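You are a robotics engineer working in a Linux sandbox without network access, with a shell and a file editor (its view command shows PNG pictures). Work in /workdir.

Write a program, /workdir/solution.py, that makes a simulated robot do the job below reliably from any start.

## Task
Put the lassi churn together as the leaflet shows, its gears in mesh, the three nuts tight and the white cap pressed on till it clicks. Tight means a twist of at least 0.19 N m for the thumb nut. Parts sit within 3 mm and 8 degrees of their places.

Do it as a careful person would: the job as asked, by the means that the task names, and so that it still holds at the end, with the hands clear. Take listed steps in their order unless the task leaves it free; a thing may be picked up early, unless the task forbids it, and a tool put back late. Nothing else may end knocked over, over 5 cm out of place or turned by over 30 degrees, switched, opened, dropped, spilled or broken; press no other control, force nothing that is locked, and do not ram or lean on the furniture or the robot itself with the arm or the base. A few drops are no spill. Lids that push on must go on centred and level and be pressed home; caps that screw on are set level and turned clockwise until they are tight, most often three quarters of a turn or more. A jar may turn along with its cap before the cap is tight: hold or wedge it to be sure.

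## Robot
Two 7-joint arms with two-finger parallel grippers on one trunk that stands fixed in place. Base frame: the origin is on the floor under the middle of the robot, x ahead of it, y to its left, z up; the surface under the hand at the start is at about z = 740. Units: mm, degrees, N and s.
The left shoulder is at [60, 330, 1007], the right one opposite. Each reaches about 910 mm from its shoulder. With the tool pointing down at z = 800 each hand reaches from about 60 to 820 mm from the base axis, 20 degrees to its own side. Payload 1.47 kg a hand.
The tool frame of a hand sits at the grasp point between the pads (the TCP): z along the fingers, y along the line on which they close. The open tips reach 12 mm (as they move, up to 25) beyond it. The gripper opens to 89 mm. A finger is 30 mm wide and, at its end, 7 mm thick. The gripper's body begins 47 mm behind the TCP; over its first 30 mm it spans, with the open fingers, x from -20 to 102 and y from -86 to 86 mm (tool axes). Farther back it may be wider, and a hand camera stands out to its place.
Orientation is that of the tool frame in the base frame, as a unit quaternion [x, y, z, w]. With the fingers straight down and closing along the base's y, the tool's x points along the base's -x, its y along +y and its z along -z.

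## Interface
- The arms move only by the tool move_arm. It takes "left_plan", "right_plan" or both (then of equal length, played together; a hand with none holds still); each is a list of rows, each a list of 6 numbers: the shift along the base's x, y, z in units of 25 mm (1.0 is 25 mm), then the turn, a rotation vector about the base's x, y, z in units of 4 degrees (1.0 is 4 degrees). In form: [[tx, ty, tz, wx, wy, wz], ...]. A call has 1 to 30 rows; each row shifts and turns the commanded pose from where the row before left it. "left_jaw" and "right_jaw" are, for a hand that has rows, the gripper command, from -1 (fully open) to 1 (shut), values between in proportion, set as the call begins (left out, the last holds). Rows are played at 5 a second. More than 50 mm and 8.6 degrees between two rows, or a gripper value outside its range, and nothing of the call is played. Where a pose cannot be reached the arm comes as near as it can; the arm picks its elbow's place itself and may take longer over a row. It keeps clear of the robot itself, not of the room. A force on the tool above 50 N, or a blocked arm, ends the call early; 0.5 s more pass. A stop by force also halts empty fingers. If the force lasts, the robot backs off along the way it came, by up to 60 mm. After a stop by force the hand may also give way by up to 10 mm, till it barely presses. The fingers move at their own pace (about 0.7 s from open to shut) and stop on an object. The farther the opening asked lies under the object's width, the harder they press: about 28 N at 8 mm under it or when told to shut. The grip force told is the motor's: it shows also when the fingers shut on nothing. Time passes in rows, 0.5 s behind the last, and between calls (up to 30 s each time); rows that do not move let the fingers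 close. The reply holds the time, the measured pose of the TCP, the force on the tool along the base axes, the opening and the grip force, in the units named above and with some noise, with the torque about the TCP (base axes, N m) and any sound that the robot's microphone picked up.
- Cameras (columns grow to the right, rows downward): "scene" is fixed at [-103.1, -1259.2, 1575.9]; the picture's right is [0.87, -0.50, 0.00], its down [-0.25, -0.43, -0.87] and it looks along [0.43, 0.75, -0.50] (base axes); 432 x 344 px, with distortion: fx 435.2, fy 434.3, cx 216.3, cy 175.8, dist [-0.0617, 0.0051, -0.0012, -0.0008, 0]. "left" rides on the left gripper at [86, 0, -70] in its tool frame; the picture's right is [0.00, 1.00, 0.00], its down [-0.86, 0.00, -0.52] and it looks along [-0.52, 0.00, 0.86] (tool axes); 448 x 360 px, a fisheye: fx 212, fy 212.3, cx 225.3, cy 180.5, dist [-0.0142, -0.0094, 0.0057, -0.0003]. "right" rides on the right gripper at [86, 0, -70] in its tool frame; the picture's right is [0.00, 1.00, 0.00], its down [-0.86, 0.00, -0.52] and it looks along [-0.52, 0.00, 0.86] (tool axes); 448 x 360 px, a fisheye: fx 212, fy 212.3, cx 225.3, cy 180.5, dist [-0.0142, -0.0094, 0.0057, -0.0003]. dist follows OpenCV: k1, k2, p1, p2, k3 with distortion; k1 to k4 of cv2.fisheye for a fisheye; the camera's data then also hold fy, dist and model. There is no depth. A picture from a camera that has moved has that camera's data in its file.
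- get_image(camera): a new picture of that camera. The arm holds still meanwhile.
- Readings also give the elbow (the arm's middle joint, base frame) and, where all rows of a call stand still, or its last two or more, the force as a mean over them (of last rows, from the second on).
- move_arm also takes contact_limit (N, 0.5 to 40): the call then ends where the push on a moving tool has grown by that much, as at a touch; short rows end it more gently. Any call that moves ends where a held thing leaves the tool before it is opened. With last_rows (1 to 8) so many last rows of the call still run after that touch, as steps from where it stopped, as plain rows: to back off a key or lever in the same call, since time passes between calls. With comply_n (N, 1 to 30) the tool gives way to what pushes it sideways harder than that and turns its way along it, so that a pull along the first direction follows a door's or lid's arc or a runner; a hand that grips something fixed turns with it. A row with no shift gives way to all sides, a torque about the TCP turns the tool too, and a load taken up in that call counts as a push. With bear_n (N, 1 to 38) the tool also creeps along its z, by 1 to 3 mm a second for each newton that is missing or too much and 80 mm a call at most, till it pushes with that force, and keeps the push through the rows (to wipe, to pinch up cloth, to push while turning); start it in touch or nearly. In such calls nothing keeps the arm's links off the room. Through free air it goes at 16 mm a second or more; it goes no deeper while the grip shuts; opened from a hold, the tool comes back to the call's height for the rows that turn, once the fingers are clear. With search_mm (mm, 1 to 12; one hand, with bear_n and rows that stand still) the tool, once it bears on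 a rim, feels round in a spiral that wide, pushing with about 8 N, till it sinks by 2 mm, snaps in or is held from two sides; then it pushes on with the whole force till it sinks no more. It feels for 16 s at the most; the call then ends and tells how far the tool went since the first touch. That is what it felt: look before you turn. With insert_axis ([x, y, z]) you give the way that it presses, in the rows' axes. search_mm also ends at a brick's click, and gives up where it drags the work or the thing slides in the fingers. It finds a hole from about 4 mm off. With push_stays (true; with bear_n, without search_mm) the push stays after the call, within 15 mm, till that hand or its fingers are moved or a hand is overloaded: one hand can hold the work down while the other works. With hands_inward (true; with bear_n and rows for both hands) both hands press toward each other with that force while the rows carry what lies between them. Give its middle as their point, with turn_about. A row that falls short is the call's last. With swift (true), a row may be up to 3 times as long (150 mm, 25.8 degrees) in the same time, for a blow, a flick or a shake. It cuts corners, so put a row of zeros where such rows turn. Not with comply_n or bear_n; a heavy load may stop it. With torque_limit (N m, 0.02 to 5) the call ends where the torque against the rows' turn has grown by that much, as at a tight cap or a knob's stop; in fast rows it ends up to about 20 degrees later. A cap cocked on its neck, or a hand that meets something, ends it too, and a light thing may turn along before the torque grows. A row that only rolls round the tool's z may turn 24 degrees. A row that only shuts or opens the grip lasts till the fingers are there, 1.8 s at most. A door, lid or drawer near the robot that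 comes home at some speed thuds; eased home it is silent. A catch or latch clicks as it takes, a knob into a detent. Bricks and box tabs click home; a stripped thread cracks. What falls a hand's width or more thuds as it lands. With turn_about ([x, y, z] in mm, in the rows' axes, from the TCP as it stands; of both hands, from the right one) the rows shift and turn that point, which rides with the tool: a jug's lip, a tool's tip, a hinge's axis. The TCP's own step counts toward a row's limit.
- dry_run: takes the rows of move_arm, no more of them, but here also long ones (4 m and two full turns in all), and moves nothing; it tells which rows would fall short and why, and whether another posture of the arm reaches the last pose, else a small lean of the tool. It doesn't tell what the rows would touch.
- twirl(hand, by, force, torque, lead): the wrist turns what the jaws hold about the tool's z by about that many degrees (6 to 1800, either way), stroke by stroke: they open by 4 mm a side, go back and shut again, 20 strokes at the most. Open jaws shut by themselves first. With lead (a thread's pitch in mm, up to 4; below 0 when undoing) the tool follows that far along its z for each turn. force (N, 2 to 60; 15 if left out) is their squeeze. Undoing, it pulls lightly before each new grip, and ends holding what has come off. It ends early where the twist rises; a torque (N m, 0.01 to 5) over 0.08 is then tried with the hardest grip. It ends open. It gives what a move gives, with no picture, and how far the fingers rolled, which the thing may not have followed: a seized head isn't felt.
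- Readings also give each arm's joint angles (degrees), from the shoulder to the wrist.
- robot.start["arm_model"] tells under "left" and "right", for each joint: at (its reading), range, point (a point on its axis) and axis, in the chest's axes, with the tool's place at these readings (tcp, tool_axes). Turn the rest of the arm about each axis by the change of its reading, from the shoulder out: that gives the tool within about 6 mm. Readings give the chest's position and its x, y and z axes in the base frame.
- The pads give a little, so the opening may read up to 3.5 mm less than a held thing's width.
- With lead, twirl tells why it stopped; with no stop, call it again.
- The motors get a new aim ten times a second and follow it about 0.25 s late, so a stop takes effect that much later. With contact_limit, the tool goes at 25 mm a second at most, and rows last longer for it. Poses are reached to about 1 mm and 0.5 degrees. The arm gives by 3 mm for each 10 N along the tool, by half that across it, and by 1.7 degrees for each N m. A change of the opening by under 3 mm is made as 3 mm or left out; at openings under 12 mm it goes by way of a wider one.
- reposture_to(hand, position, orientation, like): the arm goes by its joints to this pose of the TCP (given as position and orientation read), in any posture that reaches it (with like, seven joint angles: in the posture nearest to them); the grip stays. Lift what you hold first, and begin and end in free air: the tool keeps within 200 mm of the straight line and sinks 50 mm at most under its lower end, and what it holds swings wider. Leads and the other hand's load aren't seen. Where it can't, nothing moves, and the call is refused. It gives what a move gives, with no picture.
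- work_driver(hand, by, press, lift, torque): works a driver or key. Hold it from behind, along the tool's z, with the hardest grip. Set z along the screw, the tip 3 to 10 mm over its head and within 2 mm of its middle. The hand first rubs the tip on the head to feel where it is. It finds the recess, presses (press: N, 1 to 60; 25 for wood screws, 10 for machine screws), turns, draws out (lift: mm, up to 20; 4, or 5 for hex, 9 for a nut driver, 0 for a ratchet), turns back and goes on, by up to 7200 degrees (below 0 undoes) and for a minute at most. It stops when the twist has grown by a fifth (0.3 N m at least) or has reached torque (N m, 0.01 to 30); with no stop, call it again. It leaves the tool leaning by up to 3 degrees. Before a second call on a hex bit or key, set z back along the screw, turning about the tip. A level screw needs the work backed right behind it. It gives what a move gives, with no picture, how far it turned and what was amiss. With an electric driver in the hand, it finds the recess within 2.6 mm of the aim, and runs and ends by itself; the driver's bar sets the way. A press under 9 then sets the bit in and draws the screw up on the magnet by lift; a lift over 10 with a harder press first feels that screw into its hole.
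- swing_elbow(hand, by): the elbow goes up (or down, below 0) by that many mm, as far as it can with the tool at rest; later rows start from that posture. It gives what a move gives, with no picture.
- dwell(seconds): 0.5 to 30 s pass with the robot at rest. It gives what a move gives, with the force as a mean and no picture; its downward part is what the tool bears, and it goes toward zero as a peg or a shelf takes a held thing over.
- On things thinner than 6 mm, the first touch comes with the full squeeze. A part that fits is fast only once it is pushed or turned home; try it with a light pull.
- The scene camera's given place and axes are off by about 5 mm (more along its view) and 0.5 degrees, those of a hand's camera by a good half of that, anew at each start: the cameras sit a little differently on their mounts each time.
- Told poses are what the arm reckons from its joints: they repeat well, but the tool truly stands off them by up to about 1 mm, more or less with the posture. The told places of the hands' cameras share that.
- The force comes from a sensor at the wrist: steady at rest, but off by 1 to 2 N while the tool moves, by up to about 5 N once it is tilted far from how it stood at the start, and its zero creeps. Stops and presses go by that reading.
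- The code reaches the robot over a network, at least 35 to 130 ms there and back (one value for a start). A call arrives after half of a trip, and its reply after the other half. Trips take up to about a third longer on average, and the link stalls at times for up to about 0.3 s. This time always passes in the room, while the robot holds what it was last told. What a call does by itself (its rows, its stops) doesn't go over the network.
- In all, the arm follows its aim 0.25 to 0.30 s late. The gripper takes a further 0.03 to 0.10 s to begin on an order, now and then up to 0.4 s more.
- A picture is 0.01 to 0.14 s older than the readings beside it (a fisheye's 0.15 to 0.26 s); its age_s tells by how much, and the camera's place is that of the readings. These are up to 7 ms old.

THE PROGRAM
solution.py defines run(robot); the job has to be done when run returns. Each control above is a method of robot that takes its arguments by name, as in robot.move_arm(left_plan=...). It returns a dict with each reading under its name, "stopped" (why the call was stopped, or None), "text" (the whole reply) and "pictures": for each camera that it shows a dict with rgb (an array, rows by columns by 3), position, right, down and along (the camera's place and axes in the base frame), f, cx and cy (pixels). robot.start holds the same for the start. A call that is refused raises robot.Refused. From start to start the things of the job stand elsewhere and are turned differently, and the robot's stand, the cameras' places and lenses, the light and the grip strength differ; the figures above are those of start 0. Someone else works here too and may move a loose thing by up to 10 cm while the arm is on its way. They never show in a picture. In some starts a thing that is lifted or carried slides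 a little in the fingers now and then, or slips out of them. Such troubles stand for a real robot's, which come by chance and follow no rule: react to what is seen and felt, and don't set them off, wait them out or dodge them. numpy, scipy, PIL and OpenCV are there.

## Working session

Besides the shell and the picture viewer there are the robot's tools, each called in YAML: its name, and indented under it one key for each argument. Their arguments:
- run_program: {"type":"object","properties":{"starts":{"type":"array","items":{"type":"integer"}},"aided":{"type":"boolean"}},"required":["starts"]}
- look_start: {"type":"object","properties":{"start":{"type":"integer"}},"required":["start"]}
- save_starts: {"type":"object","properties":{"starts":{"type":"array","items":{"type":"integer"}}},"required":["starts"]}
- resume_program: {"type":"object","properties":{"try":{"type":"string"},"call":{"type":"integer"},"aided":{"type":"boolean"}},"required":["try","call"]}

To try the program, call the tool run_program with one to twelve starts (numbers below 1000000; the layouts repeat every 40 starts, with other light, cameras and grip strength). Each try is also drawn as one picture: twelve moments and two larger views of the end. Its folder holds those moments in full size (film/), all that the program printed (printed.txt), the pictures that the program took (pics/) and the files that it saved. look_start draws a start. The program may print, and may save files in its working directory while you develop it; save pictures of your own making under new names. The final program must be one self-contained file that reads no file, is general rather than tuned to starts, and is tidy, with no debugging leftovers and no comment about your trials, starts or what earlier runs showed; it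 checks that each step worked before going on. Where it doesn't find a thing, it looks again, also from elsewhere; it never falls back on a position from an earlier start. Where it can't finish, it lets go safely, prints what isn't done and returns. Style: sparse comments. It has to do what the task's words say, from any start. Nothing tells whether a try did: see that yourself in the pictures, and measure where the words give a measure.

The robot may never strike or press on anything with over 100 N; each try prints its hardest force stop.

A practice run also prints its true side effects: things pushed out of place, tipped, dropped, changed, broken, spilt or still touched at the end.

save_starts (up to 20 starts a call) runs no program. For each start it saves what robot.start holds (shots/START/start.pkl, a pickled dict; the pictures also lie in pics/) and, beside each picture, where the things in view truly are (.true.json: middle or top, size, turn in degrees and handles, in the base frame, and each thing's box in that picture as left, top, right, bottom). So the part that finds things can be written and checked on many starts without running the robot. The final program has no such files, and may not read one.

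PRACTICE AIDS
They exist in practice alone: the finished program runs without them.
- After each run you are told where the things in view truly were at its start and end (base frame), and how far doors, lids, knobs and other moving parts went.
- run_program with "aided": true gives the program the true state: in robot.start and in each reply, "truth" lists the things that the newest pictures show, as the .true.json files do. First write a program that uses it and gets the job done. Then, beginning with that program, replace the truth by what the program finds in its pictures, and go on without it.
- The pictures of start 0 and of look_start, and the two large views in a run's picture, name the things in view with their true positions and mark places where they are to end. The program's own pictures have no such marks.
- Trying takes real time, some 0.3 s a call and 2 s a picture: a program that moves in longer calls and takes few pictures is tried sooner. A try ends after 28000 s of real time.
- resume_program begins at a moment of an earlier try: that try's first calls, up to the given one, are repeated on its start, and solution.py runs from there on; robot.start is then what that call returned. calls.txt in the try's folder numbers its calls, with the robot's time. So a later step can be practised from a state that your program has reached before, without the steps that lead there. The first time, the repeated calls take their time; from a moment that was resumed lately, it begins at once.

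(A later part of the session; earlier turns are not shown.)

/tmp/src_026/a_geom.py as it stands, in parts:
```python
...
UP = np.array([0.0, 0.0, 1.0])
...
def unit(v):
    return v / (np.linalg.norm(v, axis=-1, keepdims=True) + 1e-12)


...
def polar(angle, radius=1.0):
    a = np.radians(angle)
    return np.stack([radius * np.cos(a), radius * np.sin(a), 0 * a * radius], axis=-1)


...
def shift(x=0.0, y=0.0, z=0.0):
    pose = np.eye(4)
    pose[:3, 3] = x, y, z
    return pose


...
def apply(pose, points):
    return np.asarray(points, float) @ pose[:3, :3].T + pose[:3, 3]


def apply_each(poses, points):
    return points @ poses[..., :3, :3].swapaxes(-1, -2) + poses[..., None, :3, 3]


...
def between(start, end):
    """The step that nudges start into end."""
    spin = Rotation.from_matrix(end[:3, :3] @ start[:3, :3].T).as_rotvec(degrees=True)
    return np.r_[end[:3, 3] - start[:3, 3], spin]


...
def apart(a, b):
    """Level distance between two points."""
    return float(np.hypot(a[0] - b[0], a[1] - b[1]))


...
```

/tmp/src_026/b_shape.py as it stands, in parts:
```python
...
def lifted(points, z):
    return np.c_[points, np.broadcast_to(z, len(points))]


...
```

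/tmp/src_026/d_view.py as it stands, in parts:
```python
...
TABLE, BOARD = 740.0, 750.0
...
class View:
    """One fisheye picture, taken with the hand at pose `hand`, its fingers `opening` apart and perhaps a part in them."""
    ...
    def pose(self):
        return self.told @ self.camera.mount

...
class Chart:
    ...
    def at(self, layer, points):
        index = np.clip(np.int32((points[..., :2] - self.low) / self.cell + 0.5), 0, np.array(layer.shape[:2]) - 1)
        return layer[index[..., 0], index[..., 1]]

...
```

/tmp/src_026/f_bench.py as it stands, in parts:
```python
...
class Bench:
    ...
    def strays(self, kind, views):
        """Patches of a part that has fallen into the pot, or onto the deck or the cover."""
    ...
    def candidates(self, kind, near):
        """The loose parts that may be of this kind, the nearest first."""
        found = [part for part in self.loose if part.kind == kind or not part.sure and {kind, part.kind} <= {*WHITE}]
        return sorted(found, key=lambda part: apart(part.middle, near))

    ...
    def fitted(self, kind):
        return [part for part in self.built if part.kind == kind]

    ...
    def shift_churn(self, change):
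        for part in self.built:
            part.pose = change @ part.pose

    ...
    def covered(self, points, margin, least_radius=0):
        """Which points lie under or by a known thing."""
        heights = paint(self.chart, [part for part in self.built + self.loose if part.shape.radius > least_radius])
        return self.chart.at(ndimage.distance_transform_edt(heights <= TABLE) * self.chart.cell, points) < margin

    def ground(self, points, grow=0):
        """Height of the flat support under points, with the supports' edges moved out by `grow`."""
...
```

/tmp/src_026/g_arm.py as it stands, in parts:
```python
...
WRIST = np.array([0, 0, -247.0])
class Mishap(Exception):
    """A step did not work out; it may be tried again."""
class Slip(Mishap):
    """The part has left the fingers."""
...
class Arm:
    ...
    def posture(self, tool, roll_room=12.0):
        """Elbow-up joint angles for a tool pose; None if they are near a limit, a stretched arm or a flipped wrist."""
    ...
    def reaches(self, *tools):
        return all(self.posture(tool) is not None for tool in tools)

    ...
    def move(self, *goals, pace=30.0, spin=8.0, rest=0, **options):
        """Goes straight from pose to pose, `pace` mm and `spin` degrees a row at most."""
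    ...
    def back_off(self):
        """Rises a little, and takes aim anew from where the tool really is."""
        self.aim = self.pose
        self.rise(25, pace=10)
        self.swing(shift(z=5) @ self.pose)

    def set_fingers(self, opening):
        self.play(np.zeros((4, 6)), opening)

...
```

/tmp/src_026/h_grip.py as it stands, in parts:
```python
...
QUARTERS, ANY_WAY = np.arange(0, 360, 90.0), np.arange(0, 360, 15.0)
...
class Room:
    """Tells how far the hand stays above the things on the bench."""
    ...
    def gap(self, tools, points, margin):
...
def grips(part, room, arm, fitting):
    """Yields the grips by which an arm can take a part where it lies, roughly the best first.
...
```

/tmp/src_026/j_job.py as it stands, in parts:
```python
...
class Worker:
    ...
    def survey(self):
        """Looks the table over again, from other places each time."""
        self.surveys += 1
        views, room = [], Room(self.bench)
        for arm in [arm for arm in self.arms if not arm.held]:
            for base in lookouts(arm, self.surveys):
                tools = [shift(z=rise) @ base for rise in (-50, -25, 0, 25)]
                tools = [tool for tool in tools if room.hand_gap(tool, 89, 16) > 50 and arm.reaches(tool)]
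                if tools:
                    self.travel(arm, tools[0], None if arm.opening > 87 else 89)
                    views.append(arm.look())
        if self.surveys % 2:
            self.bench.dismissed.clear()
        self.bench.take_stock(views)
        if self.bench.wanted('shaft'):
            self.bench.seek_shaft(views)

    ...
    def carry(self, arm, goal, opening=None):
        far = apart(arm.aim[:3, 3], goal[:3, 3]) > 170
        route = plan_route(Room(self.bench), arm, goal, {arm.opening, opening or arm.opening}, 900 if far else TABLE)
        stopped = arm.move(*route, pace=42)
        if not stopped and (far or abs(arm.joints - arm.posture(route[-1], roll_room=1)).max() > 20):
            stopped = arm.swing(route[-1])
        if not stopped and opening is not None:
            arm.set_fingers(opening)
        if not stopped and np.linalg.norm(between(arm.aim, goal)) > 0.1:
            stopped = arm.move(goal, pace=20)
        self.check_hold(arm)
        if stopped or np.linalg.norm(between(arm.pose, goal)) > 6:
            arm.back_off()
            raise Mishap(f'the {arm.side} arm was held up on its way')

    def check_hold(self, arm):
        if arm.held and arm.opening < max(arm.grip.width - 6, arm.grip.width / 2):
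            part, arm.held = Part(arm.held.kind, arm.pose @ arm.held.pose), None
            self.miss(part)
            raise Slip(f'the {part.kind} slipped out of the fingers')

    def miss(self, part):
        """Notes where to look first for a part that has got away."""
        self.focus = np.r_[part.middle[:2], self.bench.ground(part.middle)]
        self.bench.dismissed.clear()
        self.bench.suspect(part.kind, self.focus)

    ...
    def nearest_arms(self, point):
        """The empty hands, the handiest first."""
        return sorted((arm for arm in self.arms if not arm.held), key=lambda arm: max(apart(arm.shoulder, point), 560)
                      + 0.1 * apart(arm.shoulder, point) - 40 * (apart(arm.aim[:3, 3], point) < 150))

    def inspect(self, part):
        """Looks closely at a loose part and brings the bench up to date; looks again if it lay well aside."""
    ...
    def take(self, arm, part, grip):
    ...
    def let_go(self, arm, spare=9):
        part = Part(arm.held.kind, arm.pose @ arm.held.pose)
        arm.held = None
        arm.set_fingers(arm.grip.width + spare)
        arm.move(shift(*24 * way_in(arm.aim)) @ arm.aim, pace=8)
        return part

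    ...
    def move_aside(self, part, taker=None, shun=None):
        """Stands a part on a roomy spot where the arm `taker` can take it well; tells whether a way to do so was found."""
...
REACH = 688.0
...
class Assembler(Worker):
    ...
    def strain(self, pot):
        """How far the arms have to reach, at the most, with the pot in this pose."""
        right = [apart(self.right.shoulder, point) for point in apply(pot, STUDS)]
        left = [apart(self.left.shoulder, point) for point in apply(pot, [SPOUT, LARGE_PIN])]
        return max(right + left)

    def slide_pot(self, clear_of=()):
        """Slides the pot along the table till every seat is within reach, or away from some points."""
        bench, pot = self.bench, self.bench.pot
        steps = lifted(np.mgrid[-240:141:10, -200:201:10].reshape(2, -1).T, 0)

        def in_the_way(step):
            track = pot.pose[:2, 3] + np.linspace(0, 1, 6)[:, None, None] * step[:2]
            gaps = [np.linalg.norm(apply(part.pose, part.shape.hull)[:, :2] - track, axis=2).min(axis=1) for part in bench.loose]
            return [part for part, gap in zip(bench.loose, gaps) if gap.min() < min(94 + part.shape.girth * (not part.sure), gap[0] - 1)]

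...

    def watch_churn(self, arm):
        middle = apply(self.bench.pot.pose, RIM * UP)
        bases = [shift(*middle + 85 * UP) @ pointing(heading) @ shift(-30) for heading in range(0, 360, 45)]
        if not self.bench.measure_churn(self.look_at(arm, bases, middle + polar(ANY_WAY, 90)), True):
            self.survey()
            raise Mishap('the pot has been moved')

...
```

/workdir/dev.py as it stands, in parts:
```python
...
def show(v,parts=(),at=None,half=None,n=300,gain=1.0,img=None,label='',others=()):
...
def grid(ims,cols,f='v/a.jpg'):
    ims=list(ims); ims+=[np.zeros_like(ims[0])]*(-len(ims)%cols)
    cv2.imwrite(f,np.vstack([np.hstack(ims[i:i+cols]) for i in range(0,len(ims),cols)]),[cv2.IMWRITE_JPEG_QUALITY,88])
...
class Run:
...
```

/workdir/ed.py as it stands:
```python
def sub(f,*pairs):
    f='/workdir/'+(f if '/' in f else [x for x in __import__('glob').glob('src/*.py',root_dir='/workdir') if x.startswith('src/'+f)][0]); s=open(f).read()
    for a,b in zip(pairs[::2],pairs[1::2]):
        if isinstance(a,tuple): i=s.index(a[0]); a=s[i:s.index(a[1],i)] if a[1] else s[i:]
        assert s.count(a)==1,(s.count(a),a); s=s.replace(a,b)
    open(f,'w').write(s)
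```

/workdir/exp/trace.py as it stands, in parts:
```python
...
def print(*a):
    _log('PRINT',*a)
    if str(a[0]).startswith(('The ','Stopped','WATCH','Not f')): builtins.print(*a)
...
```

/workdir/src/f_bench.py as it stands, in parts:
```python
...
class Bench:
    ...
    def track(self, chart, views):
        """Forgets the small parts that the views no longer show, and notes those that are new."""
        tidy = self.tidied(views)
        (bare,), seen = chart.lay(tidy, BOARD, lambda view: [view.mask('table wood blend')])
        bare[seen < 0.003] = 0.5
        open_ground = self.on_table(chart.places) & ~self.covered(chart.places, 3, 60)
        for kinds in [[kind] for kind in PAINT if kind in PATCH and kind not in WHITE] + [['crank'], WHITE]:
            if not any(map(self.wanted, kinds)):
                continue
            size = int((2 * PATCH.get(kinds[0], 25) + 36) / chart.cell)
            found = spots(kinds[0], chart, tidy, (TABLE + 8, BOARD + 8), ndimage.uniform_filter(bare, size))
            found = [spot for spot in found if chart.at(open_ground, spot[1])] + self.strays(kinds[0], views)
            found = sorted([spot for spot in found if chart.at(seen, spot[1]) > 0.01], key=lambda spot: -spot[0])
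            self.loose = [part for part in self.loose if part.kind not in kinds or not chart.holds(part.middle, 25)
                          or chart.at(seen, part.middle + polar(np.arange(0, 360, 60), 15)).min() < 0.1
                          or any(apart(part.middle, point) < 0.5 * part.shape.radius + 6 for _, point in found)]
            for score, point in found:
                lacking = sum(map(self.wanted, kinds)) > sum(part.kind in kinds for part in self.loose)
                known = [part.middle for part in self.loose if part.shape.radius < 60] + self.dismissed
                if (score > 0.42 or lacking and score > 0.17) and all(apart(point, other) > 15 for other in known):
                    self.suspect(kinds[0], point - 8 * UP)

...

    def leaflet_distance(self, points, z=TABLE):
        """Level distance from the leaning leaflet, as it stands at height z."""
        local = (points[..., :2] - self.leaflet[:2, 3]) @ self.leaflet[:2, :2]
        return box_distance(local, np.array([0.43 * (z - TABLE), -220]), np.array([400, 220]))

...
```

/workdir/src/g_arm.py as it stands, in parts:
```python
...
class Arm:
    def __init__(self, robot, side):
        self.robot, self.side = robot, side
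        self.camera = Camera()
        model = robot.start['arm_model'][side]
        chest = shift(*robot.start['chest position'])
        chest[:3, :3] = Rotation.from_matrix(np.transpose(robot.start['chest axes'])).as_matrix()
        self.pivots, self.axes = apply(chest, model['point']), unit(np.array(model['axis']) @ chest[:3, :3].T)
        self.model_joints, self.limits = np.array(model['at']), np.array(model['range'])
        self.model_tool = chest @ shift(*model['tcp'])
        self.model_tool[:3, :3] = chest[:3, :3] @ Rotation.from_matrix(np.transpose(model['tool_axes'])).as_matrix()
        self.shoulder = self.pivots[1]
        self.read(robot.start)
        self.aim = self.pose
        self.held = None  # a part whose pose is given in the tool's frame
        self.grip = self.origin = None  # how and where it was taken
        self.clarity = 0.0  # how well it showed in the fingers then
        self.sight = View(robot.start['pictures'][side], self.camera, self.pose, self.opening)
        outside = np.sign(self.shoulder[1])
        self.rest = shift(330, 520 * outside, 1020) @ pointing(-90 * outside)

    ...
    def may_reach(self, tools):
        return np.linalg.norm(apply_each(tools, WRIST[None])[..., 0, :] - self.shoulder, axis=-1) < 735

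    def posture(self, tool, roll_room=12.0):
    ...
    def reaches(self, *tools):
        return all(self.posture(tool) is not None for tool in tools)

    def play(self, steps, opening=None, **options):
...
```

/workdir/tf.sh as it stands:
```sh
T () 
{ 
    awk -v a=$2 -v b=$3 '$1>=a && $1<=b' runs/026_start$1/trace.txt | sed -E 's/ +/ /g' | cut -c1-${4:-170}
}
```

View /workdir/runs/026_start48/film.png

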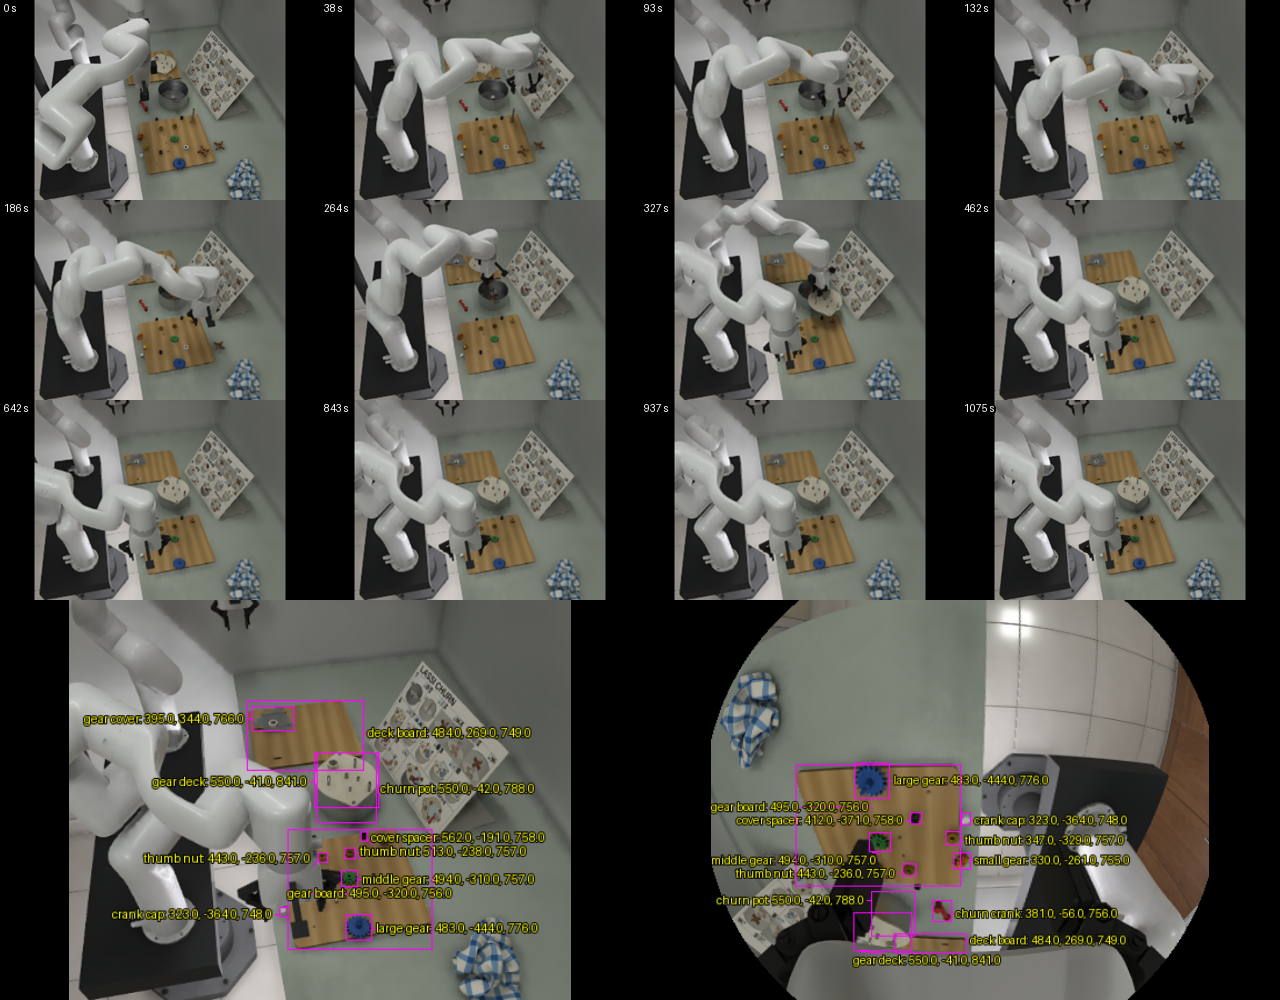

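```bash
cd /workdir && . ./tf.sh; T 51 327 540 260 | cut -c1-260 | head -20; echo; T 90 0 40 600 | grep begin; T 90 800 1110 220 | grep -v find_plate | cut -c1-220 | tail -32; cat src/h_grip.py; sed -n 252,295p src/f_bench.py
```

```text
 327 511 find_plate => deck [551.5 82.9 829.4] y-83.7 t0.5 s0.60
 327 511 find_plate => cover [443.9 466.2 756.6] y-71.5 t0.2 s0.47
 327 511 survey => [('middle gear', [612.0, -122.0]), ('large gear', [532.0, -234.0]), ('spacer', [404.0, -158.0]), ('spacer', [544.0, -88.0]), ('spacer', [444.0, -186.0]), ('nut', [438.0, -302.0]), ('nut', [484.0, -72.0]), ('nut', [392.0, -86.0]), ('crank', [
 336 542 recognise => small gear [333, 336] [675.3 -22.1 764. ] y50.6 t180.0 s0.03 ERR[ 57.3 -79.1 -80. ] y-17.4 T180
 368 619 find_plate => deck [550.9 82.8 829.2] y-83.4 t0.7 s0.50
 368 619 find_plate => cover [443.2 465.1 756.5] y-71.2 t0.5 s0.47
 368 619 survey => [('middle gear', [612.0, -122.0]), ('large gear', [532.0, -234.0]), ('spacer', [404.0, -158.0]), ('spacer', [544.0, -88.0]), ('spacer', [444.0, -186.0]), ('nut', [438.0, -302.0]), ('nut', [484.0, -72.0]), ('nut', [392.0, -86.0]), ('crank', [
 416 694 find_plate => deck [552.4 82.6 829.6] y-83.7 t0.3 s0.52
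 416 694 find_plate => cover [444.8 465.7 756.8] y-71.2 t1.2 s0.49
 416 694 survey => [('middle gear', [612.0, -122.0]), ('large gear', [532.0, -234.0]), ('spacer', [404.0, -158.0]), ('spacer', [544.0, -88.0]), ('spacer', [444.0, -186.0]), ('nut', [438.0, -302.0]), ('nut', [484.0, -72.0]), ('nut', [392.0, -86.0]), ('crank', [
 455 761 find_plate => deck [551.5 82.8 829.3] y-83.8 t0.8 s0.59
 455 761 find_plate => cover [443.8 466.2 756.9] y-71.5 t0.2 s0.47
 455 761 survey => [('middle gear', [612.0, -122.0]), ('large gear', [532.0, -234.0]), ('spacer', [404.0, -158.0]), ('spacer', [544.0, -88.0]), ('spacer', [444.0, -186.0]), ('nut', [438.0, -302.0]), ('nut', [484.0, -72.0]), ('nut', [392.0, -86.0]), ('crank', [
 485 842 find_plate => deck [550.6 82.4 829.5] y-83.6 t0.1 s0.53
 485 842 find_plate => cover [443.5 465.4 757.1] y-71.0 t0.4 s0.55
 485 842 survey => [('middle gear', [612.0, -122.0]), ('large gear', [532.0, -234.0]), ('spacer', [404.0, -158.0]), ('spacer', [544.0, -88.0]), ('spacer', [444.0, -186.0]), ('nut', [438.0, -302.0]), ('nut', [484.0, -72.0]), ('nut', [392.0, -86.0]), ('crank', [
 537 921 find_plate => deck [552.6 82.4 830.3] y-84.0 t0.1 s0.56
 537 921 find_plate => cover [444.8 466. 756.4] y-71.6 t0.5 s0.48
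 537 921 survey => [('middle gear', [612.0, -122.0]), ('large gear', [532.0, -234.0]), ('spacer', [404.0, -158.0]), ('spacer', [544.0, -88.0]), ('spacer', [444.0, -186.0]), ('nut', [438.0, -302.0]), ('nut', [484.0, -72.0]), ('nut', [392.0, -86.0]), ('crank', [
 537 921 PRINT small gear: the small gear is not to be seen

 40 53 begin => [('pot', [595.0, 111.0]), ('deck', [669.0, 466.0]), ('cover', [433.0, 451.0]), ('shaft', [662.0, -71.0]), ('star', [662.0, -154.0]), ('star', [698.0, -254.0]), ('small gear', [418.0, -294.0]), ('middle gear', [466.0, -128.0]), ('large gear', [608.0, -282.0]), ('spacer', [526.0, -158.0]), ('spacer', [476.0, -40.0]), ('spacer', [362.0, -214.0]), ('nut', [434.0, -222.0]), ('nut', [400.0, -116.0]), ('nut', [514.0, -304.0]), ('crank', [470.0, 188.0]), ('sleeve', [574.0, 6.0]), ('sleeve', [422.0, -2.0])]
 804 1327 refit => crank [804] d[ 0.1 0.7 -0. 0. -0. -0.2] s0.64 ERR[ 0.5 0.2 -0.8] y-0.5 T6
 806 1330 lower => 0.0 at [480.9 219.6 769.1] h-109 t7 F[ 0.3 0.9 -1. ]
 807 1331 take => w20.9 F[ 0.3 1. -0.9] grip 27.6
 809 1332 refit => HELD crank [809] d[ 0.1 0.1 -0. -0. -0. -1. ] s0.55 ERR[ 0.6 0.3 -0.8] y-0.5 T6
 816 1341 refit => deck [813, 816] d[-0.3 2. -0.1 0. -0.1 0.2] s0.53 ERR[ 2.1 0.5 -1.1] y-0.5 T0
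 816 1341 measure_held => d[-1.1 -1.4 1.5 0. 0.1 0.3] ERR[-0.5 1.8 -2.1] y0.0 T0
 818 1346 insert [559.9 23.3 862. ] y144.3 t0.0 mouth [0. 0.] off [-0.1 0.2 0.6]
 820 1351 lower => 9.9 at [560. 21.6 901.3] h144 t0 F[-0.1 1.6 -0.3]
 822 1351 measure_held => d[ 0. -0.3 0. 0. 0. 0.4] ERR[ 0.3 1.7 -4.1] y-1.0 T2
 823 1353 lower => 9.7 at [560. 21.6 901.1] h144 t0 F[ 0.5 1.3 -1. ]
 827 1358 lower => 9.6 at [559.9 21.7 901. ] h144 t0 F[ 0.6 1.1 -1. ]
 828 1362 > move_arm {'bear_n': 4, 'search_mm': 1.8, 'insert_axis': [0, 0, -1]} the left tool went since the first touch: [-0.4, 0.6, -10.0] | stopped in row 3 (left hand): it sank and bears again, or is held from two si
 829 1363 lower => -0.6 at [559.5 22.4 890.9] h144 t0 F[ 0.3 1.3 -0.7]
 829 1363 insert => True
 833 1367 refit => crank [833] d[ 1.1 0.9 -0. 1.4 3.5 2.4] s0.61 ERR[ 1.6 1. -1.9] y0.5 T4
 833 1367 see_through ======== cap real 3219
 842 1377 recognise => cap [838, 842] [565.6 -2.2 845.5] y177.9 t180.0 s0.34
 881 1431 survey => []
 913 1503 survey => [('sleeve', [604.0, -16.0])]
 920 1513 recognise => cap [917, 920] [597.7 -21.7 740.8] y4.5 t68.1 s0.26
 968 1579 survey => []
1007 1636 survey => []
1037 1707 survey => [('sleeve', [596.0, -16.0])]
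1043 1716 recognise => cap [1040, 1043] [604.6 -24.9 744.1] y10.7 t81.9 s0.27
1055 1744 recognise => cap [1052, 1055] [669.4 125. 740. ] y1.4 t0.0 s-0.01
1103 1810 survey => []
1103 1810 PRINT cap: the cap is not to be seen
1103 1810 PRINT Stopped: the cap could not be fitted
1105 1821 PRINT Not fitted: cap.
1105 1821 END real 3623

# ---------------------------------------------------------------- planning grips and paths

QUARTERS, ANY_WAY = np.arange(0, 360, 90.0), np.arange(0, 360, 15.0)


class Hold:
    """A stretch along a part's axis that the fingers can close on, and the headings and pitches at which they can."""

    def __init__(self, width, z0, z1, at=(0, 0), headings=ANY_WAY, worth=0.0, pitch=180, fitting_pitch=5):
        self.width, self.length, self.middle = width, z1 - z0, shift(*at[:2], (z0 + z1) / 2)
        self.headings, self.worth, self.pitch, self.fitting_pitch = headings, worth, pitch, fitting_pitch

    @classmethod
    def by_faces(cls, height, diameter):
        hold = cls(height, 0, diameter, headings=(0, 180), worth=-8, fitting_pitch=-1)
        hold.middle = shift(z=height / 2) @ turn(x=90)
        return hold

    def poses(self, fitting):
        """Tool poses in the part's frame at which the pads cover enough of the stretch, and their merits."""
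        limit = self.fitting_pitch if fitting else self.pitch
        depths = np.arange(-2, self.length / 2 + 0.1, 0.5) if fitting else np.arange(-4, self.length / 2 + 6, 1.5)
        offsets = [0] if limit <= 30 else [0, -4, 4, -8, 8, -11, 11, -14, 14]
        pitch, depth, offset = (a.ravel() for a in np.meshgrid(np.arange(-limit, limit + 1, 5), depths, offsets))
        along = np.linspace(-0.5, 0.5, 41)[:, None] * self.length
        covered = (abs(along * np.sin(np.radians(pitch)) + offset) < 14.5) & (-along * np.cos(np.radians(pitch)) < depth)
        cover = covered.mean(axis=0) * self.length
        keep = cover > min(5.5 if fitting else 3.5, 0.65 * self.length)
        merits = np.minimum(cover, 8 + 0.3 * cover) + self.worth - (0.3 if fitting else 0.02) * abs(pitch) - 0.15 * abs(offset)
        poses = np.array([pointing(0, p) @ shift(o, 0, d - tip_reach(self.width))
                          for p, d, o in zip(pitch[keep], depth[keep], offset[keep])]).reshape(-1, 4, 4)
        return np.vstack([self.middle @ turn(z=heading) @ poses for heading in self.headings]), np.tile(merits[keep], len(self.headings))


HOLDS = {
    'pot': [Hold(4, 68, RIM, polar(way, 80), (way - 90, way + 90), fitting_pitch=30) for way in ANY_WAY if abs(wrap(way, 180)) > 25],
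    'shaft': [Hold(8, 78, 98, headings=QUARTERS), Hold(8, 58, 78, headings=QUARTERS, worth=-1, fitting_pitch=55),
              Hold(8, 32, 52, headings=QUARTERS, worth=2, fitting_pitch=-1)],
    'star': [Hold(39, 1, 13, headings=QUARTERS + 45, worth=5, pitch=0, fitting_pitch=0), Hold(58, 1, 13, headings=QUARTERS)]
    + [Hold(26.5, 0, 14, headings=QUARTERS + 45, worth=-4, fitting_pitch=-1)]
    + [Hold(6.4, 1, 13, polar(way, 24), (way, way + 180), worth=-2, fitting_pitch=-1) for way in QUARTERS],
    'sleeve': [Hold(22, 0, 16), Hold.by_faces(16, 22)],
    'deck': [Hold(30.6, 0, 14, SPOUT, (120 + off, 300 + off), worth=-0.1 * abs(off), fitting_pitch=25) for off in range(-45, 46, 15)],
    'small gear': [Hold(19, 9, 14), Hold(34.6, 0, 9, headings=np.arange(0, 360, 36), worth=-1)],
    'middle gear': [Hold(19, 9, 14), Hold(40.4, 0, 9, headings=np.arange(15, 360, 30), worth=-1)],
    'large gear': [Hold(16, 12, 30)],
    'spacer': [Hold(16, 0, 16), Hold.by_faces(16, 16)],
    'cover': [Hold(27.5, 4, 16, headings=(180 + off,), worth=-0.03 * abs(off), fitting_pitch=20) for off in range(-180, 180, 15)],
    'nut': [Hold(24.5, 4, 14, fitting_pitch=0)],
    'crank': [Hold(21, 0, 12, headings=(0,), worth=2, fitting_pitch=10), Hold(21, 0, 12, headings=(180,), fitting_pitch=10),
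              Hold(19, 16, 38, KNOB, worth=-3, fitting_pitch=-1)],
    'cap': [Hold(17.8, 0, 15, fitting_pitch=0)],
}
# The tilt from which a part that is let go falls upright.
LEAN = {'star': 25, 'sleeve': 30, 'spacer': 24, 'cap': 24, 'nut': 18, 'small gear': 25, 'middle gear': 25, 'large gear': 15, 'crank': 8}


def skin(boxes, pitch):
    points = []
    for low, high in boxes:
        grid = np.array(list(itertools.product(*[np.linspace(a, b, 2 + int((b - a) / pitch)) for a, b in zip(low, high)])))
        points.append(grid[box_distance(grid, low, high) > -0.01])
    return np.vstack(points)


@functools.cache
def hand_points(opening, coarse=False):
    return skin(finger_boxes(opening), 400 if coarse else 6), skin(body_boxes(opening), 400 if coarse else 13)


class Room:
    """Tells how far the hand stays above the things on the bench."""

    def __init__(self, bench, without=()):
        self.chart, self.heights, self.grown = bench.fine_chart, bench.heights(bench.fine_chart, without), {}

    def gap(self, tools, points, margin):
        if margin not in self.grown:
            kernel = cv2.getStructuringElement(cv2.MORPH_ELLIPSE if margin < 10 else cv2.MORPH_RECT, (2 * margin + 1,) * 2)
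            self.grown[margin] = cv2.dilate(self.heights, kernel)
        if tools.ndim > 2 and len(tools) * len(points) > 2e5:
            return np.concatenate([self.gap(half, points, margin) for half in np.array_split(tools, 2)])
        points = apply_each(tools, points)
        return (points[..., 2] - self.chart.at(self.grown[margin], points)).min(axis=-1)

    def hand_gap(self, tools, opening, margin=2, held=None):
        fingers, body = hand_points(round(opening))
        if held:
            fingers = np.r_[fingers, apply(held.pose, held.shape.cloud)]
        return np.minimum(self.gap(tools, fingers, margin), self.gap(tools, body, max(margin, min(2 * margin, 8))) - 3)


class Grip:
    """A way to take a part. In the part's frame, the tool closes at `approach` and then holds it at `hold`."""

    def __init__(self, approach, hold, width, opening):
        self.approach, self.hold, self.width, self.opening = approach, hold, width, opening


def way_in(tools):
    """The steepest direction between the pads, pointing up."""
    return unit(UP - tools[..., :3, 1] * tools[..., 2:3, 1])


def letting_go(part, holds, width):
    """For each hold the part's best pose, over level ground at height 0, in which to let go of it, and its merit."""
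    limit, closing = LEAN.get(part.kind, 0), holds[:, :3, 1]
    leans = [(lean, -3 * (lean / (limit + 1)) ** 2) for lean in np.unique(np.linspace(-limit, limit, 9))] * (part.kind != 'shaft')
    if tilt_of(part.pose) > 100:
        leans += [(lean, -9 - 0.05 * abs(lean)) for lean in (-90, -75, 75, 90)]
    choices = [(Rotation.from_rotvec(lean * closing, degrees=True).as_matrix(), worth) for lean, worth in leans]
    fingers, body = hand_points(round(width), True)
    poses, merits = [], []
    for attitude, worth in choices + [(part.pose[:3, :3], -25)]:
        pose = np.tile(np.eye(4), (len(holds), 1, 1))
        pose[:, :3, :3] = attitude
        rise = (pose @ holds)[:, 2]
        part_low = (pose[:, 2, :3] @ part.shape.hull.T).min(axis=1)
        hand_low = rise[:, 3] + np.minimum((rise[:, :3] @ fingers.T).min(axis=1) - 1.5, (rise[:, :3] @ body.T).min(axis=1) - 6)
        drop, steepness = np.maximum(part_low - hand_low, 0), -rise[:, 2]
        pose[:, 2, 3] = drop - part_low
        poses.append(pose)
        merits.append(worth - 0.8 * drop - 4 * (1 - steepness) - 100 * ((drop > 4) | (steepness < 0.45)))
    best = np.argmax(merits, axis=0), np.arange(len(holds))
    return np.array(poses)[best], np.array(merits)[best]


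def grips(part, room, arm, fitting):
    """Yields the grips by which an arm can take a part where it lies, roughly the best first.

    Where there is no room to meet a part squarely, the fingers come askew and turn it as they close.
    """
    for skew in [0] if fitting or part.shape.radius > 60 else [0, 12, -12, 24, -24, 36, -36, 48, -48]:
        rows = []
        for hold in HOLDS[part.kind]:
            poses, merits = hold.poses(fitting)
            pivot = inverse(part.pose) @ shift(*(part.pose @ hold.middle)[:3, 3])
            tools = part.pose @ pivot @ turn(z=skew) @ inverse(pivot) @ poses
            keep = (tools[:, 2, 2] < -0.45) & arm.may_reach(tools)
            keep[keep] = room.gap(tools[keep], np.vstack(hand_points(round(hold.width), True)), 2) > 1
            poses, tools = poses[keep], tools[keep]
            merits = merits[keep] - 4 * (1 + tools[:, 2, 2]) + 0.8 * tools[:, :3, 0] @ arm.aim[:3, 0]
            if len(poses) and not fitting:
                merits += letting_go(part, poses, hold.width)[1]
            rows += [(merit, hold.width, pose, tool) for merit, pose, tool in zip(merits, poses, tools) if merit > -60]
        rows.sort(key=lambda row: -row[0])
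        for first in range(0, len(rows), 700):
            for grip in clear_grips(part, room, rows[first:first + 700], abs(skew) // 4):
                tool = part.pose @ grip.approach
                if arm.reaches(tool, shift(z=28) @ tool):
                    yield grip


def clear_grips(part, room, rows, extra):
    """Of rows (merit, width, hold, tool), the grips that leave room for the open fingers, the best first."""
    found, back = [], inverse(part.pose)
    for width in {row[1] for row in rows}:
        merits, _, poses, tools = (np.array(column) for column in zip(*[row for row in rows if row[1] == width]))
        keep = ~part.shape.contains(apply_each(back @ tools, hand_points(round(width + extra + 5))[0] + UP)).any(axis=1)
        keep[keep] = room.hand_gap(tools[keep], width) > 1
        merits, poses, tools = merits[keep], poses[keep], tools[keep]
        before = tools.copy()
        before[:, :3, 3] += 20 * way_in(tools)
        wide, snug = (np.minimum(*[room.hand_gap(at, width + extra + spare, margin) for at in (tools, before)]) > 0.5
                      for spare, margin in ((16, 4), (8, 2)))
        merits = merits + 1.6 * np.minimum(room.hand_gap(tools, width), 2.5) + 3 * wide
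        found += [(merits[k], Grip(back @ tools[k], poses[k], width, width + extra + 8 + 8 * wide[k])) for k in np.flatnonzero(snug)]
    return [grip for _, grip in sorted(found, key=lambda entry: -entry[0])]


def plan_fitting(part, room, arm, seats, entry, slack):
    """A grip, and the seat that it serves; the hand may stay `slack` short of the seat and comes down from `entry` above."""
    tried = set()
    for grip in itertools.islice(grips(part, room, arm, True), 500):
        tools = np.array(seats) @ grip.hold
        fresh = [k for k, tool in enumerate(tools) if (tool.round(1) + 0.0).tobytes() not in tried]
        tried.update((tools[k].round(1) + 0.0).tobytes() for k in fresh)
        snug, roomy, full = (room.hand_gap(shift(z=short) @ tools[fresh], grip.width + 9, margin) > 0.5
                             for short, margin in ((slack, 2), (slack, 4), (0, 4)))
        merits = 2 * roomy + 2 * full + 0.5 * tools[fresh, :3, 0] @ (part.pose @ grip.hold)[:3, 0]
        for k in np.argsort(-merits):
            tool = tools[fresh[k]]
            if snug[k] and arm.posture(tool, 30) is not None and arm.reaches(shift(z=entry + 15) @ tool):
                return grip, seats[fresh[k]]
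    return None


def plan_setting_down(part, room, arm, grip, spots, suits=lambda goal: True):
    """The pose in which to let go of a part, so that it comes to stand on one of these spots."""
    pose = letting_go(part, grip.hold[None], grip.width)[0][0]
    straight = heading_of(part.pose @ grip.hold) - heading_of(pose @ grip.hold)
    for spot in spots:
        for yaw in sorted(range(-180, 180, 20), key=abs):
            goal = shift(*spot) @ turn(z=straight + yaw) @ pose
            tool = goal @ grip.hold
            flat = abs(room.chart.at(room.heights, apply(goal, part.shape.cloud)) - spot[2]).max() < 1
            if flat and room.hand_gap(tool, grip.width + 20, 8) > 0.5 and arm.reaches(tool, shift(z=40) @ tool) and suits(goal):
                return goal
    return None


def raised(arm, tool, z):
    """A pose over this one at height z at least, drawn toward the shoulder as far as its reach demands."""
    rise = max(z - tool[2, 3], 0)
    for inward in np.arange(0, rise + 1, 6):
        pose = shift(*polar(bearing(arm.shoulder - tool[:3, 3]), inward) + rise * UP) @ tool
        joints = arm.posture(pose, roll_room=1)
        if joints is not None:
            return pose, joints
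    return None


def plan_route(room, arm, goal, openings, floor):
    """Poses that lead over everything to above a goal, no lower than `floor`, along a straight line of the joints."""
    for z in np.arange(max(floor, min(arm.aim[2, 3], goal[2, 3])), 1100, 15):
        ends = raised(arm, arm.aim, z), raised(arm, goal, z)
        if None in ends:
            continue
        (first, start), (last, end) = ends
        count = int(abs(end - start).max() / 7 + np.linalg.norm((last - first)[:3, 3]) / 60) + 2
        route = [first] + [arm.forward(joints)[0] for joints in np.linspace(start, end, count)[1:-1]] + [last]
        if all(room.hand_gap(np.array(route), opening, 16, arm.held).min() > 14 for opening in openings):
            return route
    raise Mishap(f'the {arm.side} arm finds no way')

        local = (chart.places - self.leaflet[:2, 3]) @ self.leaflet[:2, :2]
        leaflet = np.clip((local[..., 0] + 3) / 0.43, 0, 280) * (abs(local[..., 1]) < 222)
        return np.float32(np.maximum(heights, TABLE + np.maximum(leaflet, 45 * self.chart.at(self.clutter, chart.places))))

    def free_spots(self, part, shoulders, shun=None):
        """Roomy flat places for setting a part down within reach of these shoulders, the best first."""
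        places, heights = self.chart.places, self.heights(self.chart, [part])
        steps = ndimage.maximum_filter(heights, 3) > ndimage.minimum_filter(heights, 3) + 1
        steps |= (places[..., 0] < self.front + 30) | (abs(places[..., 1] - self.pot.pose[1, 3]) > 440)
        if shun is not None:
            steps |= shun(places)
        flat, roomy, open_air = (ndimage.distance_transform_edt(~blocked) * self.chart.cell
                                 for blocked in (steps, heights > BOARD + 9, heights > BOARD + 40))
        size = 25 if part.kind == 'shaft' else part.shape.girth
        merit = np.minimum(flat - size, 22) + 0.6 * np.minimum(roomy - size, 55) + 0.3 * np.minimum(open_air, 120)
        merit[flat < size + 5] = -1e4
        for shoulder in shoulders:
            reach = np.linalg.norm(places - shoulder[:2], axis=2)
            merit -= 0.05 * abs(reach - 500) + 1e4 * ((reach > 690) | (reach < 330))
        found = []
        for _ in range(8):
            cell = np.unravel_index(np.argmax(merit), merit.shape)
            if merit[cell] > -1e3:
                found.append(np.r_[places[cell], heights[cell]])
            merit[np.linalg.norm(places - places[cell], axis=2) < 45] = -1e4
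        return found


def paint(chart, parts):
    """The heights of these parts over the table."""
    patches = []
    for part in parts:
        for prism in part.shape.solids if part.sure else [disc(part.shape.girth + 4, 0, part.shape.high[2] + 8, part.shape.middle)]:
            corners = apply(part.pose, np.vstack([lifted(prism.outline, z) for z in (prism.z0, prism.z1)]))
            hull = cv2.convexHull(np.int32((corners[:, :2] - chart.low)[:, ::-1] / chart.cell * 8))
            patches.append((corners[:, 2].max(), hull, part.kind == 'pot' and prism is part.shape.solids[0]))
    heights = np.full(chart.places.shape[:2], TABLE, np.float32)
    for top, hull, hollow in sorted(patches, key=lambda patch: patch[0]):
        cv2.fillConvexPoly(heights, hull, TABLE + 4 if hollow else top, shift=3)
        if hollow:
            cv2.polylines(heights, [hull], True, top, int(4 / chart.cell), shift=3)
    return heights
```

```bash
cd /workdir && . ./tf.sh; T 90 40 130 200 | tail -n +2 | head -30; cat > t_tmp.py <<'E'
from dev import *
R=Run('26:90')
ns=sorted(R.meta); print([n for n in ns if 40<n<70])
ims=[show(v,[],at=[574,4,748],half=70,n=330,label=v.n,gain=1.3) for v in R[[n for n in ns if 40<n<70][:4]]]
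ims+=[show(v,[],at=[590,-15,748],half=70,n=330,label=v.n,gain=1.3) for v in R[[917,920,1040,1043]]]
grid(ims,4)
E
python t_tmp.py
```

```text
 40 53 find_plate => cover [395.7 443.8 756.4] y-172.4 t0.5 s0.51
 40 53 begin => [('pot', [595.0, 111.0]), ('deck', [669.0, 466.0]), ('cover', [433.0, 451.0]), ('shaft', [662.0, -71.0]), ('star', [662.0, -154.0]), ('star', [698.0, -254.0]), ('small gear', [418.0, -
 40 53 see_through ======== shaft real 217
 40 53 slide_pot (738.2817371046834, ())
 48 95 recognise => sleeve [45, 48] [574.9 13. 748.6] y-3.7 t89.1 s0.58 ERR[151.2 7.9 -1.3] y0.0 T90
 48 95 recognise => cap [45, 48] [572.1 4.6 755.5] y-68.3 t180.0 s1.00
 54 113 refit => pot [51, 54] d[-0.5 -0. -1.3 -0.1 0.1 -0.1] s0.45 ERR[-0.1 1.3 -0.8] y-0.1 T0
 54 113 take left pot [554.6 42. 832.6] h150 t0 skew -0 hold [ 69.3 -40. 92.6] h-120 t0 w4 o20
 59 124 refit => pot [59] d[ 1.2 -1.9 -0.2 -0.3 0.1 -0.4] s0.35 ERR[ 1. -0.5 0.3] y-0.5 T0
 61 127 lower => 0.2 at [555.4 41.4 832.9] h149 t1 F[ 0. -0.1 -0.1]
 62 129 take => w4.4 F[-0.2 -0.5 0. ] grip 26.5
 73 143 refit => pot [70, 73] d[ 3.4 -1.2 -1.4 -0.2 0.1 -0.9] s0.43 ERR[ 2.4 -0.4 -1.9] y0.0 T0
 73 143 slide_pot => [562.3 74.2 740. ] y-91.0 t0.0
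 84 165 refit => shaft [80, 84] d[ 0.1 0.3 0.6 0. -0.4 1.4] s0.63 ERR[ 0.6 -0.2 -0.5] y1.4 T0
 84 165 refit => shaft [80, 84] d[ 0.2 0.4 0.7 0.2 -0.4 -28.1] s0.63 ERR[ 0.6 -0.2 -0.4] y1.9 T0
 84 165 refit => shaft [80, 84] d[ 0.3 0.4 0.7 -0. -0.5 29.5] s0.63 ERR[ 0.7 -0.2 -0.4] y-0.6 T0
 84 165 locate => shaft real 336
 84 165 take right shaft [660.2 -70.4 854.4] h91 t0 skew 0 hold [ -0. 0. 102.8] h0 t0 w8 o24
 89 172 refit => shaft [89] d[ 0.3 0.2 -0. 0. 0. -1.2] s0.72 ERR[ 1. -0.1 -0.4] y0.2 T0
 91 175 lower => 0.2 at [660.1 -70.4 854.6] h90 t0 F[ 0. -0.3 0. ]
 92 176 take => w7.9 F[-0.1 -0.2 0.5] grip 28.1
 94 177 refit => HELD shaft [94] d[ 0.1 -0.3 0. 0. -0. 0.2] s0.65 ERR[ 0.6 -0.2 -0.4] y0.2 T0
 104 189 refit => pot [100, 104] d[-2.1 -0.6 -0.6 0.1 0. -0.1] s0.43 ERR[ 0.2 -1.5 -1.1] y-0.1 T0
 104 189 measure_held => d[-0. -0.2 -0. 0. 0. -1.3] ERR[ 0.8 -0.1 0.1] y1.5 T0
 106 194 insert [560.2 73.6 745.7] y88.9 t0.0 mouth [0. 0.] off [-0.2 -0.7 0.5]
 107 198 lower => 1.5 at [560.2 73.4 848.8] h88 t0 F[-0.9 -0.6 3.2]
 107 198 insert => True
 111 201 refit => shaft [111] d[ 0.8 0.6 -0. 0.1 -0.7 -0.4] s0.62 ERR[ 0.4 0.1 -0.3] y0.6 T0
 111 201 see_through ======== star real 385
 119 211 recognise => star [116, 119] [ 660.5 -155.3 750. ] y90.3 t0.0 s1.01 ERR[ 0.5 -0.3 0. ] y0.3 T0
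[45, 48, 51, 54, 59]
```

View /workdir/v/a.jpg

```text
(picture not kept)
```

```bash
cd /workdir && python - <<'E'
from ed import sub
sub('g_',
"""        return np.linalg.norm(apply_each(tools, WRIST[None])[..., 0, :] - self.shoulder, axis=-1) < 735
""","""        \"\"\"Whether the wrist would be within the arm's length, and clear of the other arm's base.\"\"\"
        wrists = apply_each(tools, WRIST[None])[..., 0, :]
        clear = np.linalg.norm(wrists[..., :2] - self.shoulder[:2] * [1, -1], axis=-1) > 250
        return clear & (np.linalg.norm(wrists - self.shoulder, axis=-1) < 735)
""",
"""        return all(self.posture(tool) is not None for tool in tools)
""","""        if any(np.linalg.norm(between(tool, other)) < 32 for tool in tools for other in self.barred):
            return False
        return all(self.posture(tool) is not None for tool in tools)
""",
"""        self.sight = View(""","""        self.barred = []  # tool poses that it has failed to get to
        self.sight = View(""")
sub('f_',
"""            found = [spot for spot in found if chart.at(open_ground, spot[1])] + self.strays(kinds[0], views)
            found = sorted([spot for spot in found if chart.at(seen, spot[1]) > 0.01], key=lambda spot: -spot[0])
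""","""            found = [spot for spot in found if chart.at(open_ground, spot[1])] + self.strays(kinds[0], views)
            found.sort(key=lambda spot: -spot[0])
""",
"~self.covered(chart.places, 3, 60)\n","~self.covered(chart.places, 3, 60) & (seen > 0.01)\n")
sub('j_',
"""            arm.back_off()
""","""            arm.barred = arm.barred[-3:] + [goal]
            arm.back_off()
""",
"""            self.miss(part)
            raise Slip(""","""            arm.set_fingers(arm.grip.width)
            self.miss(part)
            raise Slip(""",
"""        bench.dismissed.clear()
        for _ in range(16):""","""        bench.dismissed, self.left.barred, self.right.barred = [], [], []
        for _ in range(16):""",
("    def slide_pot(self","    def watch_churn"),
'''    def plan_slide(self, clear_of, stuck):
        """The shift of the pot that serves best: short, on the bare table and with little in its way."""
        bench, pot = self.bench, self.bench.pot

        def trouble(step):
            rim = pot.pose[:3, 3] + polar(ANY_WAY, 87) + np.linspace(0.25, 1, 4)[:, None, None] * step
            crowding = sum(max(168 - apart(pot.middle + step, point), 0) for point in clear_of)
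            crowding += 0.1 * sum(max(140 - apart(pot.middle + step, part.middle), 0) for part in bench.loose)
            overreach = max(self.strain(shift(*step) @ pot.pose) - REACH + 8, 0) * (0.1 if clear_of else 1)
            barred = rim[..., 0].min() < bench.front + 20 or step[0] > 0 and bench.leaflet_distance(rim).min() < 15
            return (np.linalg.norm(step) + 8 * (overreach + crowding) + 60 * (bench.ground(rim) == BOARD).sum() + 1e4 * barred
                    + sum(2000 if part in stuck else 70 for part in bench.in_the_way(step)))

        return min(lifted(np.mgrid[-240:141:10, -200:201:10].reshape(2, -1).T, 0), key=trouble)

    def slide_pot(self, clear_of=()):
        """Slides the pot along the table till every seat is within reach, or away from some points."""
        bench, pot = self.bench, self.bench.pot
        stuck = bench.candidates('shaft', pot.middle)
        for _ in range(5):
            step = self.plan_slide(clear_of, stuck)
            if not clear_of:
                self.accepted_strain = max(self.accepted_strain, self.strain(shift(*step) @ pot.pose) + 12) + 2
                if self.strain(pot.pose) < self.accepted_strain:
                    return
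            if not bench.in_the_way(step):
                return self.drag_pot(step)
            track = pot.pose[:2, 3] + np.linspace(0, 1, 6)[:, None, None, None] * step[:2]
            for part in bench.in_the_way(step):
                if part in bench.loose:
                    self.inspect(part)
                if part in bench.in_the_way(step):
                    self.move_aside(part, shun=lambda places: np.linalg.norm(places - track, axis=-1).min(axis=0) < 150)
                    stuck.append(part)
        raise Mishap('there is no room to slide the pot')

    def drag_pot(self, step):
        bench, pot = self.bench, self.bench.pot
        handle = (bench.fitted('deck') or [pot])[0]
        room = Room(bench, [handle])

        def lag(grip):
            tool = handle.pose @ grip.hold
            return tool[2, 2] - unit((tool - pot.pose)[:2, 3]) @ unit(step[:2])

        for arm in self.nearest_arms(pot.middle):
            self.watch_churn(arm)
            for grip in sorted(itertools.islice(grips(handle, room, arm, True), 150), key=lag):
                tool = handle.pose @ grip.hold
                if arm.reaches(*[shift(*share * step + lift * UP) @ tool for share, lift in ((0.5, 0), (1, 0), (1, 25))]):
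                    self.take(arm, handle, grip)
                    start = arm.pose
                    arm.move(shift(*step) @ arm.aim, pace=5, contact_limit=25)
                    bench.shift_churn(shift(*(arm.pose - start)[:2, 3]))
                    self.let_go(arm, 20)
                    return self.watch_churn(arm)
        raise Mishap('the pot cannot be slid along')

''')
sub('f_',"""    def leaflet_distance(self""","""    def in_the_way(self, step):
        \"\"\"The loose parts that the pot would run into if it were slid by this much.\"\"\"
        track = self.pot.pose[:2, 3] + np.linspace(0, 1, 6)[:, None, None] * step[:2]
        gaps = [np.linalg.norm(apply(part.pose, part.shape.hull)[:, :2] - track, axis=2).min(axis=1) for part in self.loose]
        return [part for part, gap in zip(self.loose, gaps) if gap.min() < min(94 + part.shape.girth * (not part.sure), gap[0] - 1)]

    def leaflet_distance(self""")
E
cat ed.py; grep -n "def watch_churn" -B3 -A3 src/j_job.py; sed -n 1,106p src/a_geom.py | grep -n "def between" -A6
```

```text
def sub(f,*pairs):
    f='/workdir/'+(f if '/' in f else [x for x in __import__('glob').glob('src/*.py',root_dir='/workdir') if x.startswith('src/'+f)][0]); s=open(f).read()
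    for a,b in zip(pairs[::2],pairs[1::2]):
        if isinstance(a,tuple): i=s.index(a[0]); a=s[i:s.index(a[1],i)] if a[1] else s[i:]
        assert s.count(a)==1,(s.count(a),a); s=s.replace(a,b)
    open(f,'w').write(s)
363-                    return self.watch_churn(arm)
364-        raise Mishap('the pot cannot be slid along')
365-
366:    def watch_churn(self, arm):
367-        middle = apply(self.bench.pot.pose, RIM * UP)
368-        bases = [shift(*middle + 85 * UP) @ pointing(heading) @ shift(-30) for heading in range(0, 360, 45)]
369-        if not self.bench.measure_churn(self.look_at(arm, bases, middle + polar(ANY_WAY, 90)), True):
72:def between(start, end):
73-    """The step that nudges start into end."""
74-    spin = Rotation.from_matrix(end[:3, :3] @ start[:3, :3].T).as_rotvec(degrees=True)
75-    return np.r_[end[:3, 3] - start[:3, 3], spin]
76-
77-
78-def yaw_of(pose):
```

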